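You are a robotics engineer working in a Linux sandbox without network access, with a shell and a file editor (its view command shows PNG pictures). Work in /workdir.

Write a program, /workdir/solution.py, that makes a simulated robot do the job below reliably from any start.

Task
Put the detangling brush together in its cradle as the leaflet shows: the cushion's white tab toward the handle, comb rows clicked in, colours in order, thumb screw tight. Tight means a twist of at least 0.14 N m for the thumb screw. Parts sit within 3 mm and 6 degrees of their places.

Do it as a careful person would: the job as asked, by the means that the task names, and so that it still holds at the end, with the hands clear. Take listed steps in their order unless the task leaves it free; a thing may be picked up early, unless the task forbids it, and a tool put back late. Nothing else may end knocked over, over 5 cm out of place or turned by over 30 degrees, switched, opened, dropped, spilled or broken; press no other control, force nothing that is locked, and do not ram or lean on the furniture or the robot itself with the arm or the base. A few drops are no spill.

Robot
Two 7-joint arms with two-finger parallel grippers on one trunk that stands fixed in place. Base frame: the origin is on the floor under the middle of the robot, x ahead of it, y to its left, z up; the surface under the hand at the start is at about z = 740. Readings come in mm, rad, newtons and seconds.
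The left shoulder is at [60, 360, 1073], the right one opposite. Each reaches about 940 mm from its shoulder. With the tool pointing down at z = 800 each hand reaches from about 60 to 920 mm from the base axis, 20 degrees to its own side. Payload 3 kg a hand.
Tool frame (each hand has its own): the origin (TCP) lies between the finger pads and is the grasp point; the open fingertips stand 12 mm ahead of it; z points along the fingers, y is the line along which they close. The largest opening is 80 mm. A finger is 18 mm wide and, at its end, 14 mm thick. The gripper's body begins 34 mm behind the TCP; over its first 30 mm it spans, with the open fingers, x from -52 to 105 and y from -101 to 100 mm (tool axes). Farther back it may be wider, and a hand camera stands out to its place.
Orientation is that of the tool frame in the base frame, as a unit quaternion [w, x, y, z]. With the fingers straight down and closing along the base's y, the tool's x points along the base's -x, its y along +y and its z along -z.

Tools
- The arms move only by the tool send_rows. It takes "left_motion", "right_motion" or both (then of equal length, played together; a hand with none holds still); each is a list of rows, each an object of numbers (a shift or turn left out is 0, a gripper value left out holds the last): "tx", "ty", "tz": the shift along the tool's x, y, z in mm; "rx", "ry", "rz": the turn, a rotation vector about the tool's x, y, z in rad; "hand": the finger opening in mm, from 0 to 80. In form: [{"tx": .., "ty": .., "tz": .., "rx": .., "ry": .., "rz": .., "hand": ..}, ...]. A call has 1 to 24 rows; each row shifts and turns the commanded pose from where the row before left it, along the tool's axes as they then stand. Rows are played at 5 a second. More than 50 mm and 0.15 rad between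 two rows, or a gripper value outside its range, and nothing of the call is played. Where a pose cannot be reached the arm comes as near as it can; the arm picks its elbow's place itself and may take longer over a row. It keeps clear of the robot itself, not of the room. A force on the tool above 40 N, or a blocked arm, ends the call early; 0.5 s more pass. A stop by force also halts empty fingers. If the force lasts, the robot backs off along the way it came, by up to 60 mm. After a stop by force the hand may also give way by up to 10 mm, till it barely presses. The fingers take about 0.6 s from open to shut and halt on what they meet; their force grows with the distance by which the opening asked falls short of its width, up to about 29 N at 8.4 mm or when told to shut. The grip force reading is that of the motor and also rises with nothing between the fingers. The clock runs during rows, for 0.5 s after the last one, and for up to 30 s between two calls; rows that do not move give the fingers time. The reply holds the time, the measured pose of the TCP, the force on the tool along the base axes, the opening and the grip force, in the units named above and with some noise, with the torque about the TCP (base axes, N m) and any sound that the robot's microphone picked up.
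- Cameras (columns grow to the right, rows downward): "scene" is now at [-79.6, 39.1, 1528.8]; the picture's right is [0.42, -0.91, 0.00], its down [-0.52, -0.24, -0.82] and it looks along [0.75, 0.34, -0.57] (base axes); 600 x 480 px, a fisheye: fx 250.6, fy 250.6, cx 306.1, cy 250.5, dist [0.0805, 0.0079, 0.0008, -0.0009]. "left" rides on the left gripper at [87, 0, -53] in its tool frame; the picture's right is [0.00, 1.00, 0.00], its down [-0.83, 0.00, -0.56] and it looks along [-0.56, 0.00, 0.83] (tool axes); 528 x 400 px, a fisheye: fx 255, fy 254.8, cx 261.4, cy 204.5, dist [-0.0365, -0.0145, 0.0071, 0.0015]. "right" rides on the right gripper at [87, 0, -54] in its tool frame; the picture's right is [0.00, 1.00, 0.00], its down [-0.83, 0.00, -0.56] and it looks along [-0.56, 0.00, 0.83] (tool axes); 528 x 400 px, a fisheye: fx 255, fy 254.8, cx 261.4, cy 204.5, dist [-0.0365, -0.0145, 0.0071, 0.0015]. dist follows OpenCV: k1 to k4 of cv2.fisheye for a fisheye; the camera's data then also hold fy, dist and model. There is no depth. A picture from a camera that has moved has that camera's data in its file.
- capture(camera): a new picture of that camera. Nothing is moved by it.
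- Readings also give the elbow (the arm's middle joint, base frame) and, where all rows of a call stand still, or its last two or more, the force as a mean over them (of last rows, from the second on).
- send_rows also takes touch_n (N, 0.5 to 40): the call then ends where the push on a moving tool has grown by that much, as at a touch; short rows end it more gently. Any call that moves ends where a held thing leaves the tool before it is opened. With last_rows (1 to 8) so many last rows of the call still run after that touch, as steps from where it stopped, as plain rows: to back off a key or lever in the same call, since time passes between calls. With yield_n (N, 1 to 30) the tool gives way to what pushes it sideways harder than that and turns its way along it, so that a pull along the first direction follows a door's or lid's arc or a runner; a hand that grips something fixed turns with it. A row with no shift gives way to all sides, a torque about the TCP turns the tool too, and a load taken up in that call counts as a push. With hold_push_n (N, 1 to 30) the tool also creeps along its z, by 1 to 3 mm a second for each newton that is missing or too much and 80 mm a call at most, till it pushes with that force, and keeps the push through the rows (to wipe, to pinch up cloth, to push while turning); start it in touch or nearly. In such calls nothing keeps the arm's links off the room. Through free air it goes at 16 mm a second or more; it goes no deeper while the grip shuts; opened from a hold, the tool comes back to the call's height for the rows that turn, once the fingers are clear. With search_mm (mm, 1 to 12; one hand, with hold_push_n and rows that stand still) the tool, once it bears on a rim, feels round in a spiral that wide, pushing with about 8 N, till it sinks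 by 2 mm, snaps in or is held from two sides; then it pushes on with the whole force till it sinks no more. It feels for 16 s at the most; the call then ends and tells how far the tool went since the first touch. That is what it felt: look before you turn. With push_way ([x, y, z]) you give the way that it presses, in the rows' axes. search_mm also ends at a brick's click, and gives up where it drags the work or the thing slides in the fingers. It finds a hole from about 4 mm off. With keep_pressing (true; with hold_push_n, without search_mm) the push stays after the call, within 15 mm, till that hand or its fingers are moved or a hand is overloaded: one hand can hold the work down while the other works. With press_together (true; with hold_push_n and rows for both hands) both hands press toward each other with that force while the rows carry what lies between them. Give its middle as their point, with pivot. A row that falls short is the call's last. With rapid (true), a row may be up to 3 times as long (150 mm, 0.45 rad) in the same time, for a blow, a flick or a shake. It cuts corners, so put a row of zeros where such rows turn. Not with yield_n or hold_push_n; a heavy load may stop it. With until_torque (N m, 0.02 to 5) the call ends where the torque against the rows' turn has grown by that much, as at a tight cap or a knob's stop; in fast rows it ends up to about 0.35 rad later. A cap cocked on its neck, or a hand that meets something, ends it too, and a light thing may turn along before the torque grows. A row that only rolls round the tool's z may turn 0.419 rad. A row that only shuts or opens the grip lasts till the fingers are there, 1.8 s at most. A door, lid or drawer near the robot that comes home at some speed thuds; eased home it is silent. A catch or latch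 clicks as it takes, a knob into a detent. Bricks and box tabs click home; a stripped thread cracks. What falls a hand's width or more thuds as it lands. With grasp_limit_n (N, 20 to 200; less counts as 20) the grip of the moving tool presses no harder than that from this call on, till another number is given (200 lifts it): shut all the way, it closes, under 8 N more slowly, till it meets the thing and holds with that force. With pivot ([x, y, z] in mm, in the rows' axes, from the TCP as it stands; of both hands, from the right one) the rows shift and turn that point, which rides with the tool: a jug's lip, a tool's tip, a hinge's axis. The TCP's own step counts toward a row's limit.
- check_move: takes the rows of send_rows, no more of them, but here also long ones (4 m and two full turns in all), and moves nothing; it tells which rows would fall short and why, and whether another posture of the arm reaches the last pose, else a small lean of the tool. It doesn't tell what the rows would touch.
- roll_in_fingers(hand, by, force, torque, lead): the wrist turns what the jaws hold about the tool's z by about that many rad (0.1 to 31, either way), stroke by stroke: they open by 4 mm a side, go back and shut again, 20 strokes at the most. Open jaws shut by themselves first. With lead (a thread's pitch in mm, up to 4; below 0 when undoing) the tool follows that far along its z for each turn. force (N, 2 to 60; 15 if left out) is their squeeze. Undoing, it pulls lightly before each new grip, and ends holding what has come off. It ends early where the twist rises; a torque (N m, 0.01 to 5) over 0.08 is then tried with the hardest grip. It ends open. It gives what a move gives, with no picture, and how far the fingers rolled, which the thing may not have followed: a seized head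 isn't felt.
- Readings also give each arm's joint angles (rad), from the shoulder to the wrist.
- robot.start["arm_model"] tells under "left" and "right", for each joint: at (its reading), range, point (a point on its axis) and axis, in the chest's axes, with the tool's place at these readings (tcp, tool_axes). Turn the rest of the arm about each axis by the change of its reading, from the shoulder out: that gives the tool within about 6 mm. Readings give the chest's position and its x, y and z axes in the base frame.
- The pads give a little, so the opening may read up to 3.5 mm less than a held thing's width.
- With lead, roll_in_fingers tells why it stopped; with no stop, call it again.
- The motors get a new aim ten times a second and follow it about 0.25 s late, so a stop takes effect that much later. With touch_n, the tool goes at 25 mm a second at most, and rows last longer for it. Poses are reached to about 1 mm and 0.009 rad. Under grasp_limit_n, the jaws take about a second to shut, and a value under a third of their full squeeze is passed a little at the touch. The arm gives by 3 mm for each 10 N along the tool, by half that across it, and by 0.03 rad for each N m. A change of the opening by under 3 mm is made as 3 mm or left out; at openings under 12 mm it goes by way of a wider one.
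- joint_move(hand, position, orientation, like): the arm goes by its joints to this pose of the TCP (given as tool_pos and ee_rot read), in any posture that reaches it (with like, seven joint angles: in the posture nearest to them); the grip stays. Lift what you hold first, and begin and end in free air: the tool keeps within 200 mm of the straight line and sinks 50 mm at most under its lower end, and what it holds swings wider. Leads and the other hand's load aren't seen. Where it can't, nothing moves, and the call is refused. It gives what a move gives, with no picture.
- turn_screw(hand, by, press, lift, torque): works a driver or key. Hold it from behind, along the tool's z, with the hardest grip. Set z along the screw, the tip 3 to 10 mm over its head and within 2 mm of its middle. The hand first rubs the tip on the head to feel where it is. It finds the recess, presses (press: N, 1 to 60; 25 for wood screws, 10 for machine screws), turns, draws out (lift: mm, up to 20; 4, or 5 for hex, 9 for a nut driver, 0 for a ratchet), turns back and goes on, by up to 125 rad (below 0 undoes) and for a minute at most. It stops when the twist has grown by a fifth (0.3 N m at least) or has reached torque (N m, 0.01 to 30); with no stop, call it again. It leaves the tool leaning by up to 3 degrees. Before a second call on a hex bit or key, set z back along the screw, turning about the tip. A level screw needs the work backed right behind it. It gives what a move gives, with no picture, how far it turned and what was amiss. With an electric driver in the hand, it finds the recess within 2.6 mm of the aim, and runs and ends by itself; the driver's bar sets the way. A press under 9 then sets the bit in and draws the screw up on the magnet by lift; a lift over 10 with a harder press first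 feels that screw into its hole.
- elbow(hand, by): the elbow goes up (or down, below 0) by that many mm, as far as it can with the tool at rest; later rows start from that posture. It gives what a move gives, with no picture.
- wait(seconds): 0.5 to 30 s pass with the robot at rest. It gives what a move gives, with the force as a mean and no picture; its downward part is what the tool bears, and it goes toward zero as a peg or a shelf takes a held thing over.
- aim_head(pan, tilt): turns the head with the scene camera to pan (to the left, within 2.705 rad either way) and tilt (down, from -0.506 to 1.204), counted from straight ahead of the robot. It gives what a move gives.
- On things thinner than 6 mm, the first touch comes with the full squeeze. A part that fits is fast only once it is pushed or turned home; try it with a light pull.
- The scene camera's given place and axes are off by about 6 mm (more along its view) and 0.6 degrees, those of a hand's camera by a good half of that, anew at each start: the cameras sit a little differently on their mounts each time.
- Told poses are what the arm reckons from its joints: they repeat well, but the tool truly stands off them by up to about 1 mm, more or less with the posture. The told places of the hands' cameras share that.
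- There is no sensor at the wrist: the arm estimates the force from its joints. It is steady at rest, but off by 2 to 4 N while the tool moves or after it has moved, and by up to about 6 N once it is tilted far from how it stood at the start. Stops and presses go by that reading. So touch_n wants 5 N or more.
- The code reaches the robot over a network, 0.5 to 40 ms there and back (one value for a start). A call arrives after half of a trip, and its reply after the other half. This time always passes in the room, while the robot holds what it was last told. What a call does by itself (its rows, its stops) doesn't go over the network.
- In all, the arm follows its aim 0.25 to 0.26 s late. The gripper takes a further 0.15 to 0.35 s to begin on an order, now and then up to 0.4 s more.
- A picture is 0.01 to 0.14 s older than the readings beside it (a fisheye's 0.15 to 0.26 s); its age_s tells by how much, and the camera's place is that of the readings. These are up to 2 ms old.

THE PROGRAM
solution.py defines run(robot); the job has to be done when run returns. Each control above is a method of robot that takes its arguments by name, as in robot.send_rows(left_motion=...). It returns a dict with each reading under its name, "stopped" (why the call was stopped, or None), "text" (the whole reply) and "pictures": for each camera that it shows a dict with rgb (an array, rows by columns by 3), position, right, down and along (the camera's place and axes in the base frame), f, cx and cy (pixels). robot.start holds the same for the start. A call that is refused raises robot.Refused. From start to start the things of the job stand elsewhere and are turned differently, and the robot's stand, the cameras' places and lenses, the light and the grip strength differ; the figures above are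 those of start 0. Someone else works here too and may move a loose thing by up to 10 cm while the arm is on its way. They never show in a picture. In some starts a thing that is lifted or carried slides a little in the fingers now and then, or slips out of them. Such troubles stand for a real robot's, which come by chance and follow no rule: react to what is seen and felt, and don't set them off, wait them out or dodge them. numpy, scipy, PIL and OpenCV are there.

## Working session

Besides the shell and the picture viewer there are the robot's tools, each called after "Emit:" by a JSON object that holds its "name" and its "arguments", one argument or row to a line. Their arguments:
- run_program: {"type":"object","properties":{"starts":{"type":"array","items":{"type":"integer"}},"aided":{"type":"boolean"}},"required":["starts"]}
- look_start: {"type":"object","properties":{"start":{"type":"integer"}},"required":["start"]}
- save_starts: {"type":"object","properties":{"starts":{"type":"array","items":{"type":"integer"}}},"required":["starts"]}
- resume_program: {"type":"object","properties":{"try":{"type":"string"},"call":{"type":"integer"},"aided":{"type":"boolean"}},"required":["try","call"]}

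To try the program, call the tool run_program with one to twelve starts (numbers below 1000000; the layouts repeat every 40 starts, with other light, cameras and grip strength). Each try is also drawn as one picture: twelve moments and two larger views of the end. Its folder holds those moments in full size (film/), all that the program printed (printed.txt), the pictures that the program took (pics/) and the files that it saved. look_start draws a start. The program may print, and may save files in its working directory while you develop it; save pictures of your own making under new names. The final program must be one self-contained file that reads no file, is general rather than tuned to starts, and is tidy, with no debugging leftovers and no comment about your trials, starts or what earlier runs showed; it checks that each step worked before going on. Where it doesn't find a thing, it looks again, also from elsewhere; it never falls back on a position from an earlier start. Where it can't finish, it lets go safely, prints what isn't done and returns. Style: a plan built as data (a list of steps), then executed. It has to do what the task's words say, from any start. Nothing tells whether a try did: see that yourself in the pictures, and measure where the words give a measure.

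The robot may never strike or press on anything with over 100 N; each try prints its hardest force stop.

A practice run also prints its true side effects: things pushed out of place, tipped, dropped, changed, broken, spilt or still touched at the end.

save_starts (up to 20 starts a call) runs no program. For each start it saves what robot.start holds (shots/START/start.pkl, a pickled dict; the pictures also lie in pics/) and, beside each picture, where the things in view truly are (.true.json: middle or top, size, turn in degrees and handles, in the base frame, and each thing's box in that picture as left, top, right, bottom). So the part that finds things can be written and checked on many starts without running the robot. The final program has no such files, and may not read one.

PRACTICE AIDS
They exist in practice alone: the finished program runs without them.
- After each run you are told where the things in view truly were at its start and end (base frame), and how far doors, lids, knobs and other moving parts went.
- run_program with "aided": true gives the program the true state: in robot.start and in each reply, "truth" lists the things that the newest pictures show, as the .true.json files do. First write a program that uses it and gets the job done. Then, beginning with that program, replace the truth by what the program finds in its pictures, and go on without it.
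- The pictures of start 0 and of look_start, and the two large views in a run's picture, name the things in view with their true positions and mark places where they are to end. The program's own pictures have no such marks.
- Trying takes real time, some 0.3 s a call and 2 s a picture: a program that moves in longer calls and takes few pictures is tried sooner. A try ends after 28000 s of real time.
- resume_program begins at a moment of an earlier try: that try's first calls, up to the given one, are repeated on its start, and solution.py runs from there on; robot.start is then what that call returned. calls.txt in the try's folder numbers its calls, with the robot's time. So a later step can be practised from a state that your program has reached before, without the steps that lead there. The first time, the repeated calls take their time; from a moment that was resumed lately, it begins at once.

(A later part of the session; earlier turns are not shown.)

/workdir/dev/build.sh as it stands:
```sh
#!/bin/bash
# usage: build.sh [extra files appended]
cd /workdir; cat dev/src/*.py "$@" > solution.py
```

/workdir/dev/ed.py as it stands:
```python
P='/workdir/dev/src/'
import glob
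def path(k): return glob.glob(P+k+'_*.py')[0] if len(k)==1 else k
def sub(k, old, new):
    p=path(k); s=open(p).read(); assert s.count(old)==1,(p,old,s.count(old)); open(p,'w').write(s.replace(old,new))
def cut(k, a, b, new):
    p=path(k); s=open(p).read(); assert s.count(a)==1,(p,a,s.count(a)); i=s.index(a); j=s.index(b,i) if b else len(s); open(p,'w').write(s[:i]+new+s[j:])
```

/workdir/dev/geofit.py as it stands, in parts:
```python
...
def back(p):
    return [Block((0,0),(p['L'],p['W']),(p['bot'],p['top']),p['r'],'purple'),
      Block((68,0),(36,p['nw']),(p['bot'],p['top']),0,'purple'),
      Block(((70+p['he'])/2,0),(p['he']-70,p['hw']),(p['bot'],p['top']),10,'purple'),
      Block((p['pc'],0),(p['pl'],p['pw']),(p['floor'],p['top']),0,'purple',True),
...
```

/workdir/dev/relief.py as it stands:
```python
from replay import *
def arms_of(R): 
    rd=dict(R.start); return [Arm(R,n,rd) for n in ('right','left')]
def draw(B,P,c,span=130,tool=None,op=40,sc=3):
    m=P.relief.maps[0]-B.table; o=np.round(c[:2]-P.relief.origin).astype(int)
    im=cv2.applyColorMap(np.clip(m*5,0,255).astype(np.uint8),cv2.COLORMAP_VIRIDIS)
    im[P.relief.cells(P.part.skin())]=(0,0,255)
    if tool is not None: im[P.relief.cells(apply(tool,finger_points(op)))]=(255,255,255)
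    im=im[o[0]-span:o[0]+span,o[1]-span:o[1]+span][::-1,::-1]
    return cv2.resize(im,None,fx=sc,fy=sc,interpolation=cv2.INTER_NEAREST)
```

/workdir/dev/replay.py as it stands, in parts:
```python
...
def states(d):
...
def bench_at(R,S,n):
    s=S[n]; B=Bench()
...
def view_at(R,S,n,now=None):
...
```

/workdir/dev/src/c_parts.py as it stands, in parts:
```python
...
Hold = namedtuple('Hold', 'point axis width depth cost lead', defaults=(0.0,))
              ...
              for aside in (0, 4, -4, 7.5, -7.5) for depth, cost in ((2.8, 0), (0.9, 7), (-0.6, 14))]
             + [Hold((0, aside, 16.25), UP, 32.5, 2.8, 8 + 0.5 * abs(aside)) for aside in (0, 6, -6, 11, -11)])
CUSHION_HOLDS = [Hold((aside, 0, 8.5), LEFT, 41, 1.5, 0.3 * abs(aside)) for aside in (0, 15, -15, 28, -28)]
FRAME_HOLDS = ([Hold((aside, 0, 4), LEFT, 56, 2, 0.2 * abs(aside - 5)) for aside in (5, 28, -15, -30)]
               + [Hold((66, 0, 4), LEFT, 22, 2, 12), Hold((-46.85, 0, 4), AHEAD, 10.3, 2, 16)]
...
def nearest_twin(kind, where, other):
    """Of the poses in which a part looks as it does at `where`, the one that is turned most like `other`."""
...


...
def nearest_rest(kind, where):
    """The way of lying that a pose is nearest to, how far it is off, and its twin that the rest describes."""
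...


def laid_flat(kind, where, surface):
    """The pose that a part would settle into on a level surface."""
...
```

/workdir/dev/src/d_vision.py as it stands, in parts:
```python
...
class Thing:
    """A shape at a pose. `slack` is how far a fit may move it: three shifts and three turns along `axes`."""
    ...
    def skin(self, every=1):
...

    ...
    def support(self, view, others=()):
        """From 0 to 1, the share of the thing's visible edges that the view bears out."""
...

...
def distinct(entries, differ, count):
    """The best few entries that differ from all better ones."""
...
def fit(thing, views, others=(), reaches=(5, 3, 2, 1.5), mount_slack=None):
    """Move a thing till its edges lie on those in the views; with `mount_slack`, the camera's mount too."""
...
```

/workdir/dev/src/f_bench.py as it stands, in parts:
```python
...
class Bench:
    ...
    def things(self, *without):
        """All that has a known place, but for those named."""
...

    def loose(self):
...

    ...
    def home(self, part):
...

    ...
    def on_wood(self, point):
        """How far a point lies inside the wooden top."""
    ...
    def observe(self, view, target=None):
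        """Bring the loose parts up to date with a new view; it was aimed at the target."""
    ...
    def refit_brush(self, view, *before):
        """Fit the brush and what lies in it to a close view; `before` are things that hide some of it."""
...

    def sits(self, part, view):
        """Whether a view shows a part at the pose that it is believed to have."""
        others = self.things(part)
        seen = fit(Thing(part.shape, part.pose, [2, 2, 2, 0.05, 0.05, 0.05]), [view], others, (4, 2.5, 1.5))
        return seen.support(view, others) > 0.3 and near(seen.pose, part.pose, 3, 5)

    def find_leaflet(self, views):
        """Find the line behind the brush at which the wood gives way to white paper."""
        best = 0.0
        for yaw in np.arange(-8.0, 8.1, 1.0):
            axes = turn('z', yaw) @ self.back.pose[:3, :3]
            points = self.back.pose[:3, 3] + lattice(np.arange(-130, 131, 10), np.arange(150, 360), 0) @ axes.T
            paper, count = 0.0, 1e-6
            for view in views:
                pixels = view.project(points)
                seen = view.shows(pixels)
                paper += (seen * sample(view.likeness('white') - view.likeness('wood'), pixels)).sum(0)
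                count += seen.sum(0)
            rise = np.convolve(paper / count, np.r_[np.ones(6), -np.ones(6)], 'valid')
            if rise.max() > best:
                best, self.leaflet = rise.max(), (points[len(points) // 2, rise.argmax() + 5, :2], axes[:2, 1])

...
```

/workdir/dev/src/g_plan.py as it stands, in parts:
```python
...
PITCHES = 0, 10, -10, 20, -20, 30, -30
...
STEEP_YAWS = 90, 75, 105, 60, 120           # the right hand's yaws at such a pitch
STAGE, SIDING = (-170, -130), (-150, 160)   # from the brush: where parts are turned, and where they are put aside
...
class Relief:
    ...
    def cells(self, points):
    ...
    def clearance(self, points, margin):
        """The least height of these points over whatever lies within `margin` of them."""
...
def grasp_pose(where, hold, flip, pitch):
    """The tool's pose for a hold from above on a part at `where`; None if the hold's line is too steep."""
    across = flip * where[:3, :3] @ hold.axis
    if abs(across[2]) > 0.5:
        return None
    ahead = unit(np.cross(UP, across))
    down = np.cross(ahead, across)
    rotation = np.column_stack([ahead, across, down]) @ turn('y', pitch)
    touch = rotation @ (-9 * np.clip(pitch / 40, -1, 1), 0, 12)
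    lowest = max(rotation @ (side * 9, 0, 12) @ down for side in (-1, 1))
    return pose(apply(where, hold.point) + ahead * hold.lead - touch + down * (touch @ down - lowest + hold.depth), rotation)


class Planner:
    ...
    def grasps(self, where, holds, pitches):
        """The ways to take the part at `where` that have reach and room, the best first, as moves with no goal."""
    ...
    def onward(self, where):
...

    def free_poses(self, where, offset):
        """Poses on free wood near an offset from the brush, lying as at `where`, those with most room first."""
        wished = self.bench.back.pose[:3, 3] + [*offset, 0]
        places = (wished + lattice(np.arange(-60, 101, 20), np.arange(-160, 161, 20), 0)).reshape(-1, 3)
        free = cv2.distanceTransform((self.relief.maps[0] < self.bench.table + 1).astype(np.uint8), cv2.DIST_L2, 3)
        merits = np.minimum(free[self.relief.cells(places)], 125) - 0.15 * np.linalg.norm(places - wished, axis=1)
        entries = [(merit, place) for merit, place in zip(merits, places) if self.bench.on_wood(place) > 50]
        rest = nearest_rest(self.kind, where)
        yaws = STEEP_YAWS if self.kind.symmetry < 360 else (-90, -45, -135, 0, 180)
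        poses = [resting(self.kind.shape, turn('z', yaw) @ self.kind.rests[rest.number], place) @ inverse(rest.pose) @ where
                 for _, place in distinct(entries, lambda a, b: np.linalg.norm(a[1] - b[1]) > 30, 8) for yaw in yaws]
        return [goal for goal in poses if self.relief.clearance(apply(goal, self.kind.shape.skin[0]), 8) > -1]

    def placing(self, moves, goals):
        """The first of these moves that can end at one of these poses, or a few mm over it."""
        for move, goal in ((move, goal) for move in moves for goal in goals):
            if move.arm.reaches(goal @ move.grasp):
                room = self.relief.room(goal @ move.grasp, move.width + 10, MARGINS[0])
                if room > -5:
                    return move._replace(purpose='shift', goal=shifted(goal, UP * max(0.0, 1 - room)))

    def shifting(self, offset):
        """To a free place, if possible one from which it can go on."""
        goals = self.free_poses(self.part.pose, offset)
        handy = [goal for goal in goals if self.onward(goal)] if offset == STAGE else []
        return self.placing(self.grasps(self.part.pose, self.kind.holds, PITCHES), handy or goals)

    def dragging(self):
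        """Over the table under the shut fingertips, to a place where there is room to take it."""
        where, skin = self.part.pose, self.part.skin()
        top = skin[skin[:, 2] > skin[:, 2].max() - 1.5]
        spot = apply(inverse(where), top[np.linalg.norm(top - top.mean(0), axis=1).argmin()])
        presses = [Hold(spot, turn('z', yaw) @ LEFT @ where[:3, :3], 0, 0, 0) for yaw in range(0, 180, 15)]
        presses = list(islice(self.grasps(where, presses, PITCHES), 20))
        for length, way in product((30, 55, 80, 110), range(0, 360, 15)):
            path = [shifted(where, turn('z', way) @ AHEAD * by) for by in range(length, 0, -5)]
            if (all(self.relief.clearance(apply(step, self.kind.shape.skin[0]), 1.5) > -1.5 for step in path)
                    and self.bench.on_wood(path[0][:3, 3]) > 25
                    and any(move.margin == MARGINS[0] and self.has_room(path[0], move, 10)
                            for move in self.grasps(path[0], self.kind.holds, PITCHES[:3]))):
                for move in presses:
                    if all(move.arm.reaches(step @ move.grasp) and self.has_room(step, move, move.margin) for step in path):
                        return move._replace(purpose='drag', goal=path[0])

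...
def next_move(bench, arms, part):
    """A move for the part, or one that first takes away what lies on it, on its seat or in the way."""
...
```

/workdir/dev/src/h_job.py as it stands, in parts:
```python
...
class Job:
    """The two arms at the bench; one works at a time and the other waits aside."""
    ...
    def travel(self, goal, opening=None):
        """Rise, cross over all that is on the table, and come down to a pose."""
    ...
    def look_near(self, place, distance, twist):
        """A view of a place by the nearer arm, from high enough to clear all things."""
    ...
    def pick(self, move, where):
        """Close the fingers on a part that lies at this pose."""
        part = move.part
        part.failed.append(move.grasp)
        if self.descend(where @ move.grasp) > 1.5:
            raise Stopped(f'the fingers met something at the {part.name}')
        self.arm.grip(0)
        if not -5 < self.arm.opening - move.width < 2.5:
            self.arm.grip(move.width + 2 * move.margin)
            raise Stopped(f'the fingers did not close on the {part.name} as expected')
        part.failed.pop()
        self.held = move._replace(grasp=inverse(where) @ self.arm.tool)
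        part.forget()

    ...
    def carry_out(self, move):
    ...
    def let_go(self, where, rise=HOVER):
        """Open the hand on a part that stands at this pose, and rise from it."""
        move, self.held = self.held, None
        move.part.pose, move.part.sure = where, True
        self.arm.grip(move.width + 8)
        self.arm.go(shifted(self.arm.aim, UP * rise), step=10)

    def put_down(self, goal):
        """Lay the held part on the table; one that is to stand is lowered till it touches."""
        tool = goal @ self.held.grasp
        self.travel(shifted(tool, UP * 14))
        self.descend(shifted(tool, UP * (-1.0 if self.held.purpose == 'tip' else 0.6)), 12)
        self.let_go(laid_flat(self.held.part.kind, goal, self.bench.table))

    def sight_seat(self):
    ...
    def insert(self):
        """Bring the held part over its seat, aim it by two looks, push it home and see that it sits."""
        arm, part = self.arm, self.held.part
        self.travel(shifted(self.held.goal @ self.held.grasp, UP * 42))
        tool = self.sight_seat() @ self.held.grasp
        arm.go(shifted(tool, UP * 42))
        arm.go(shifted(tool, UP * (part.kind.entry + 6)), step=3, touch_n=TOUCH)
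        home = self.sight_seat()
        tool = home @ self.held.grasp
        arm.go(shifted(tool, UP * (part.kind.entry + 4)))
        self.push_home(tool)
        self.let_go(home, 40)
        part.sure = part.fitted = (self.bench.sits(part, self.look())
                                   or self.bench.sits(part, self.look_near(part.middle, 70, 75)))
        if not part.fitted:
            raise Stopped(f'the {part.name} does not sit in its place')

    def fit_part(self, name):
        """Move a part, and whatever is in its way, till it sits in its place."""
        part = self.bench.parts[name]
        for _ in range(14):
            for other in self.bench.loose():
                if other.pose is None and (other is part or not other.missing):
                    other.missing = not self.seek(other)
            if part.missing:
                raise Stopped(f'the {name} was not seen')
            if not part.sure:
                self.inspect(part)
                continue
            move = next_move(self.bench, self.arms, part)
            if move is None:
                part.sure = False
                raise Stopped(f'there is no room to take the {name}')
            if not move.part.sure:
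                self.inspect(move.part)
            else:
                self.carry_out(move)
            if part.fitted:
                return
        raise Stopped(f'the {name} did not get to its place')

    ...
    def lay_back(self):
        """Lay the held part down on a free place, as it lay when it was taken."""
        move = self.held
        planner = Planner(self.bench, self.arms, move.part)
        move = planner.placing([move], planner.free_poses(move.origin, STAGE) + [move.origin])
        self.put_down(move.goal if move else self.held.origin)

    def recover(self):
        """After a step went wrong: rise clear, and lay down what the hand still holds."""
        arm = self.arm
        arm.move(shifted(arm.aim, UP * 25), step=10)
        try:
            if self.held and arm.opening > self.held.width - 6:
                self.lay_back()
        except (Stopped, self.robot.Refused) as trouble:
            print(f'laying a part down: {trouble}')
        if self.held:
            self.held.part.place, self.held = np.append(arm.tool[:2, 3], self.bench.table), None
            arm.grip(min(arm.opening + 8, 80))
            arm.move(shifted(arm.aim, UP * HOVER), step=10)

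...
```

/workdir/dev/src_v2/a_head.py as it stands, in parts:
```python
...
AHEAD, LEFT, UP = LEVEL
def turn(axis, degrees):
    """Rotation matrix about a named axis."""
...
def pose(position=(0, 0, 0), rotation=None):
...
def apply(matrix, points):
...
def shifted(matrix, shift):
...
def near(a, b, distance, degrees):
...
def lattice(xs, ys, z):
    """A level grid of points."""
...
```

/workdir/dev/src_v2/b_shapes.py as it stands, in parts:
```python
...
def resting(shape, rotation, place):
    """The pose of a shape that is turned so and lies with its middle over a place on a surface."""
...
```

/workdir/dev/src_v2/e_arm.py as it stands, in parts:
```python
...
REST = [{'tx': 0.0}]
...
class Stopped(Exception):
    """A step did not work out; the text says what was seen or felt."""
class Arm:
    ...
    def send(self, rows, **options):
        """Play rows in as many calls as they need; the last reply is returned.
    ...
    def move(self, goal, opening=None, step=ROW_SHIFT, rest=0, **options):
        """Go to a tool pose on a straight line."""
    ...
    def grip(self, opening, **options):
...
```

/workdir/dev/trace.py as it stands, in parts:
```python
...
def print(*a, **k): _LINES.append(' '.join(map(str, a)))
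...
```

```bash
cd /workdir; grep -h -B3 -A4 "left the tool" runs/021_start2[57]/trace.txt runs/020_start1[58]/trace.txt | grep -v "^--" | cut -c1-210 | grep -v "^click\|^set\|^lay" | head -60
```

```text
   #104 inspect -> red row [787.9  18.4 744.1] r0/0 ov 0.96 sup 0.75 nv2 err [-1.1  0.4  0.1] ttilt 90
#104 t157 approach shift right w32.5 m5.0 lean 20 red row [787.9  18.4 744.1] r0/0 ov 0.96 sup 0.75 nv2 err [-1.1  0.4  0.1] ttilt 90
   #112 pick -> op 32.2
      #114 send_rows {} [637.9, -14.1, 798.4] F [0.4, -1.3, 0.5] op 0.0 ['stopped in row 12 (right hand): the held thing left the tool']
#114 t176 recover op 0.0 held True
#117 t180 seek red row
   #120 seek -> red row [662.  -25.8 744.1] r0/0 ov 0.90 sup 0.88 nv1 err [-0.   0.2  0.1] ttilt 90
   #126 inspect -> red row [661.7 -25.4 744.1] r0/0 ov 0.91 sup 0.82 nv3 err [-0.3  0.6  0.1] ttilt 90
   #277 inspect -> yellow row [ 584.4 -203.9  744.1] r0/0 ov 0.96 sup 0.86 nv3 err [-0.6  1.1  0.1] ttilt 90
#277 t433 approach shift right w36.5 m5.0 lean 0 yellow row [ 584.4 -203.9  744.1] r0/0 ov 0.96 sup 0.86 nv3 err [-0.6  1.1  0.1] ttilt 90
   #286 pick -> op 36.2
      #289 send_rows {'touch_n': 8.0} [420.6, -63.6, 771.0] F [-0.8, -0.6, 0.8] op 26.4 ['stopped in row 17 (right hand): the held thing left the tool']
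#289 t457 recover op 26.4 held True
#292 t460 seek yellow row
   #295 seek -> yellow row [421.  -41.8 744.1] r0/0 ov 0.95 sup 0.85 nv1 err [0.  0.2 0.1] ttilt 90
   #301 inspect -> yellow row [420.  -41.4 744.1] r0/0 ov 0.97 sup 0.79 nv1 err [-1.   0.6  0.1] ttilt 90
   #186 pick -> op 32.1
#192 t306 approach tip right w36.5 m5.0 lean 51 orange row [ 421.2 -259.7  744. ] r0/0  err [-2.8  1.3  0. ] ttilt 90
   #199 pick -> op 36.1
      #202 send_rows {'touch_n': 8.0} [421.8, -272.3, 776.4] F [0.2, -0.4, 0.1] op 0.0 ['stopped in row 1 (right hand): the held thing left the tool']
#202 t322 recover op 0.0 held True
#205 t326 seek orange row
   #208 seek -> orange row [ 422.5 -294.8  744. ] r0/0 ov 0.68 sup 0.89 nv1 err [-0.5  1.2  0. ] ttilt 90
   #214 inspect -> orange row [ 421.8 -294.4  744. ] r0/0 ov 0.86 sup 0.83 nv1 err [-1.2  1.6  0. ] ttilt 90
   #406 inspect -> blue row [ 667.  -108.   744.8] r0/13 ov 0.88 sup 0.86 nv3 err [-1.   1.  -0.2] ttilt 102
#406 t630 approach shift right w36.5 m5.0 lean 10 blue row [ 667.  -108.   744.8] r0/13 ov 0.88 sup 0.86 nv3 err [-1.   1.  -0.2] ttilt 102
   #414 pick -> op 35.7
      #416 send_rows {} [419.9, -262.5, 828.4] F [3.7, 0.2, 1.0] op 25.8 ['stopped in row 10 (right hand): the held thing left the tool']
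#416 t652 recover op 25.8 held True
#419 t656 seek blue row
   #422 seek -> blue row [ 438.3 -250.   744. ] r0/0 ov 0.82 sup 0.76 nv1 err [-1.7  1.  -0. ] ttilt 90
   #428 inspect -> blue row [ 438.7 -250.   744. ] r0/0 ov 0.89 sup 0.98 nv3 err [-1.3  1.   0. ] ttilt 90
   #521 pick -> op 11.6
#527 t818 approach fit right w21.2 m5.0 lean 55 thumb screw [ 421.1 -260.6  750.3] r0/0  err [ 1.1 -0.6 -0.7] ttilt 90
   #535 pick -> op 20.5
      #537 send_rows {} [490.2, -228.7, 820.6] F [1.2, 0.3, -2.4] op 0.0 ['stopped in row 6 (right hand): the held thing left the tool']
#537 t833 recover op 0.0 held True
#540 t836 seek thumb screw
   #543 seek -> thumb screw [ 456.3 -211.5  753.6] r1/0 ov 0.61 sup 0.76 nv1 err [-1.7 -0.5 -0.4] ttilt 180
   #549 inspect -> thumb screw [ 457.3 -210.7  753.6] r1/0 ov 0.64 sup 0.70 nv3 err [-0.7  0.3 -0.4] ttilt 180
      #266 send_rows {'touch_n': 6.0} [423.1, -173.1, 757.6] F [-1.3, 1.6, 0.3] op 36.1 ['stopped in row 13 (right hand): TOUCH']
#268 t424 approach fit right w36.5 m5.0 lean 0 yellow row [ 423.  -161.8  756.9] r1/0  err [-0.   0.2 -0.1] ttilt 0
   #277 pick -> op 36.1
      #278 send_rows {} [424.2, -164.2, 822.6] F [-1.6, 1.8, 0.7] op 23.0 ['stopped in row 4 (right hand): the held thing left the tool']
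#278 t437 recover op 23.0 held True
#281 t440 seek yellow row
   #284 seek -> yellow row [ 427.3 -163.   756.9] r1/0 ov 0.87 sup 0.79 nv1 err [ 2.3 -1.  -0.1] ttilt 0
   #290 inspect -> yellow row [ 426.5 -163.4  756.9] r1/0 ov 0.88 sup 0.67 nv3 err [ 1.5 -1.4 -0.1] ttilt 0
   #322 inspect -> green row [503.3 -34.4 744.7] r0/0 ov 0.94 sup 0.94 nv1 err [ 1.3 -0.4  0.7] ttilt 90
#322 t494 approach shift right w32.5 m5.0 lean 0 green row [503.3 -34.4 744.7] r0/0 ov 0.94 sup 0.94 nv1 err [ 1.3 -0.4  0.7] ttilt 90
   #330 pick -> op 32.5
      #333 send_rows {'touch_n': 8.0} [423.6, -163.2, 768.4] F [-2.2, 0.9, -0.4] op 22.4 ['stopped in row 1 (right hand): the held thing left the tool']
#333 t512 recover op 22.4 held True
#336 t516 seek green row
   #339 seek -> green row [ 424.3 -151.4  744.7] r0/0 ov 0.92 sup 0.71 nv1 err [ 1.3 -0.4  0.7] ttilt 90
   #345 inspect -> green row [ 424.1 -151.3  744.7] r0/0 ov 0.95 sup 0.97 nv3 err [ 1.1 -0.3  0.7] ttilt 90
   #394 inspect -> blue row [754.4 125.8 744.7] r0/0 ov 0.92 sup 0.83 nv3 err [-0.6 -1.2  0.7] ttilt 90
#394 t603 approach shift left w32.5 m5.0 lean 0 blue row [754.4 125.8 744.7] r0/0 ov 0.92 sup 0.83 nv3 err [-0.6 -1.2  0.7] ttilt 90
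   #402 pick -> op 32.2
      #404 send_rows {} [538.2, -61.0, 821.0] F [-0.5, -0.6, 2.3] op 0.0 ['stopped in row 7 (left hand): the held thing left the tool']
```

```bash
cd /workdir; ./py - <<'E'
from ed import *
sub('g',"if abs(across[2]) > 0.5:","if abs(across[2]) > 0.65:")
sub('c',"""             + [Hold((0, aside, 16.25), UP, 32.5, 2.8, 8 + 0.5 * abs(aside)) for aside in (0, 6, -6, 11, -11)])""",
"""             + [Hold((0, aside, 16.25), UP, 32.5, 2.8, 8 + 0.5 * abs(aside)) for aside in (0, 6, -6, 11, -11)]
             + [Hold((0, aside, height), AHEAD, width, 2.8, 16 + 0.3 * abs(aside))
                for aside in (0, 12, -12) for height, width in ((12.75, 8.2), (3, 6.4), (26, 3.4))])""")
cut('g','    def free_poses(','    def placing(','''    def free_poses(self, where, offset, level=True):
        """Poses on free wood near an offset from the brush, those with most room first.

        The part lies in the way that is nearest to `where` or, if it is not to be level, is tilted as it is there.
        """
        wished = self.bench.back.pose[:3, 3] + [*offset, 0]
        places = (wished + lattice(np.arange(-60, 101, 20), np.arange(-160, 161, 20), 0)).reshape(-1, 3)
        free = cv2.distanceTransform((self.relief.maps[0] < self.bench.table + 1).astype(np.uint8), cv2.DIST_L2, 3)
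        merits = np.minimum(free[self.relief.cells(places)], 125) - 0.15 * np.linalg.norm(places - wished, axis=1)
        entries = [(merit, place) for merit, place in zip(merits, places) if self.bench.on_wood(place) > 50]
        if level:
            rest = nearest_rest(self.kind, where)
            rotation = self.kind.rests[rest.number] @ rest.pose[:3, :3].T @ where[:3, :3]
            yaws = STEEP_YAWS if self.kind.symmetry < 360 else (-90, -45, -135, 0, 180)
        else:
            rotation, yaws = where[:3, :3], (0, 45, -45)
        poses = [resting(self.kind.shape, turn('z', yaw) @ rotation, place)
                 for _, place in distinct(entries, lambda a, b: np.linalg.norm(a[1] - b[1]) > 30, 8) for yaw in yaws]
        return [goal for goal in poses if self.relief.clearance(apply(goal, self.kind.shape.skin[0]), 8) > -1]

''')
cut('g','    def shifting(','    def dragging(','''    def shifting(self, offset):
        """To a free place, if possible one from which it can go on."""
        where = self.part.pose
        moves = list(islice(self.grasps(where, self.kind.holds, PITCHES), 40))
        goals = self.free_poses(where, offset) if moves else []
        return (self.placing(moves, [goal for goal in goals if offset == STAGE and self.onward(goal)])
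                or self.placing(moves, goals) or self.placing(moves, self.free_poses(where, offset, level=False)))

''')
sub('h',"""        self.let_go(laid_flat(self.held.part.kind, goal, self.bench.table))
""","""        self.let_go(laid_flat(part.kind, goal, self.bench.table))
        part.sure = nearest_rest(part.kind, goal).degrees < 12
""")
sub('h',"        tool = goal @ self.held.grasp\n        self.travel(shifted(tool, UP * 14))","        part, tool = self.held.part, goal @ self.held.grasp\n        self.travel(shifted(tool, UP * 14))")
sub('h',"move.part.pose, move.part.sure = where, True","move.part.pose = where")
sub('h',"planner.free_poses(move.origin, STAGE) + [move.origin])","planner.free_poses(move.origin, STAGE) + planner.free_poses(move.origin, STAGE, level=False))")
sub('h',"arm.opening > self.held.width - 6:","arm.opening > max(self.held.width - 6, 1.5):")
sub('h',"if not -5 < self.arm.opening - move.width < 2.5:","if not max(move.width - 5, 1.5) < self.arm.opening < move.width + 2.5:")
cut('h',"        self.let_go(home, 40)\n","    def fit_part(",'''        self.let_go(home, 40)
        for view in (self.look, lambda: self.look_near(part.middle, 70, 75)):
            if self.bench.sits(part, view()):
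                part.fitted = True
                return
        part.fitted = part.kind.clicks      # what has clicked in would pull its seat out with it
        raise Stopped(f'the {part.name} is not seen in its place')

''')
cut('f','    def sits(self','    def find_leaflet','''    def sits(self, part, view):
        """Whether a view shows a part at the pose in its seat that it is believed to have."""
        self.refit_brush(view, *[part] * (not part.fitted))
        part.pose, others = nearest_twin(part.kind, self.home(part), part.pose), self.things(part)
        seen = fit(Thing(part.shape, part.pose, [2, 2, 2, 0.05, 0.05, 0.05]), [view], others, (4, 2.5, 1.5))
        return seen.support(view, others) > 0.3 and near(seen.pose, part.pose, 3, 5)

''')
sub('h',"""        for _ in range(14):
            for other in self.bench.loose():""","""        for _ in range(14):
            if part.fitted:
                return
            for other in self.bench.loose():""")
sub('h',"""                self.carry_out(move)
            if part.fitted:
                return
        raise Stopped(f'the {name} did not get to its place')""","""                self.carry_out(move)
        if not part.fitted:
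            raise Stopped(f'the {name} did not get to its place')""")
E
cat > dev/stress.py <<'E'

# ======== dev stress: drop parts over the brush ========
_rng = None; _dropped = set()
_insert = Job.insert
def _insert2(j):
    global _rng
    if _rng is None: _rng = np.random.default_rng(int(abs(j.robot.start['right_tool_pos'][0] * 977 + j.arms[0].mount[0] * 1e4)) + STRESS_SEED)
    name = j.held.part.name
    if name not in _dropped and _rng.random() < STRESS.get(name, STRESS['row']):
        _dropped.add(name)
        off = np.array([_rng.uniform(-35, 8), _rng.uniform(-25, 25), 0]) * _rng.choice([0.15, 1, 1])
        j.travel(shifted(j.held.goal @ j.held.grasp, off + UP * _rng.uniform(42, 50)))
        j.arm.grip(j.held.width + 10); j.arm.send(REST * 3); j.arm.move(shifted(j.arm.aim, UP * 20)); j.arm.grip(0)
        raise Stopped(f'DROPPED at {off.round()}')
    _dropped.add(name)
    _insert(j)
Job.insert = _insert2
STRESS_SEED = 0
STRESS = {'cushion': 0.6, 'row': 0.4, 'frame': 0.7, 'thumb screw': 0.7}
E
dev/build.sh dev/trace.py dev/stress.py; ./py - <<'E'
from relief import *
import time
for d,n,k in (('020_start15',429,'blue row'),('020_start18',457,'frame'),('020_start19',470,'thumb screw'),('021_start24',466,'thumb screw')):
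    R,S=states(d); B=bench_at(R,S,n); arms=arms_of(R); p=B.parts[k]; B.observe(view_at(R,S,n),p)
    for i in range(4):
        t=time.time(); m=next_move(B,arms,p); print(d,m and (m.purpose,m.part.name,m.arm.name,m.width,m.margin,m.origin[:3,3].round(),m.goal[:3,3].round(),nearest_rest(p.kind,m.goal)[:2]),round(time.time()-t,1))
        if not m or m.purpose=='fit': break
        m.part.pose=laid_flat(m.part.kind,m.goal,B.table)
E
```

```text
020_start15 ('shift', 'blue row', 'right', 36.5, 5.0, array([588., -22., 799.]), array([ 422., -178.,  745.]), (0, np.float64(0.0))) 0.7
020_start15 ('tip', 'blue row', 'right', 36.5, 5.0, array([ 422., -178.,  745.]), array([ 422., -163.,  741.]), (1, np.float64(4.000000000000132))) 0.1
020_start15 ('fit', 'blue row', 'right', 36.5, 5.0, array([ 422., -162.,  741.]), array([591., -64., 760.]), (1, np.float64(0.274807094680361))) 0.2
020_start18 ('shift', 'frame', 'right', 56, 5.0, array([600.,  61., 774.]), array([ 408., -111.,  742.]), (0, np.float64(1.2074182697257333e-06))) 0.4
020_start18 ('fit', 'frame', 'right', 56, 5.0, array([ 408., -111.,  740.]), array([592.,  20., 762.]), (0, np.float64(0.4541254279039557))) 0.2
020_start19 ('shift', 'thumb screw', 'right', 21.2, 5.0, array([769., -11., 759.]), array([ 452., -109.,  755.]), (0, np.float64(1.4787793334710982e-06))) 0.4
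020_start19 ('fit', 'thumb screw', 'right', 21.2, 5.0, array([ 452., -109.,  751.]), array([641., -45., 777.]), (0, np.float64(89.74600289057615))) 0.2
021_start24 ('shift', 'thumb screw', 'right', 21.2, 5.0, array([761.,  -5., 756.]), array([ 471., -110.,  750.]), (0, np.float64(1.7075472925031877e-06))) 0.4
021_start24 ('fit', 'thumb screw', 'right', 21.2, 5.0, array([ 471., -110.,  750.]), array([641., -46., 776.]), (0, np.float64(89.88954812912583))) 0.2
```

```bash
cd /workdir; ./py - <<'E'
from ed import *
sub('f',"self.refit_brush(view, *[part] * (not part.fitted))","self.refit_brush(view)")
E
dev/build.sh dev/trace.py dev/stress.py
```

```text
(no output)
```

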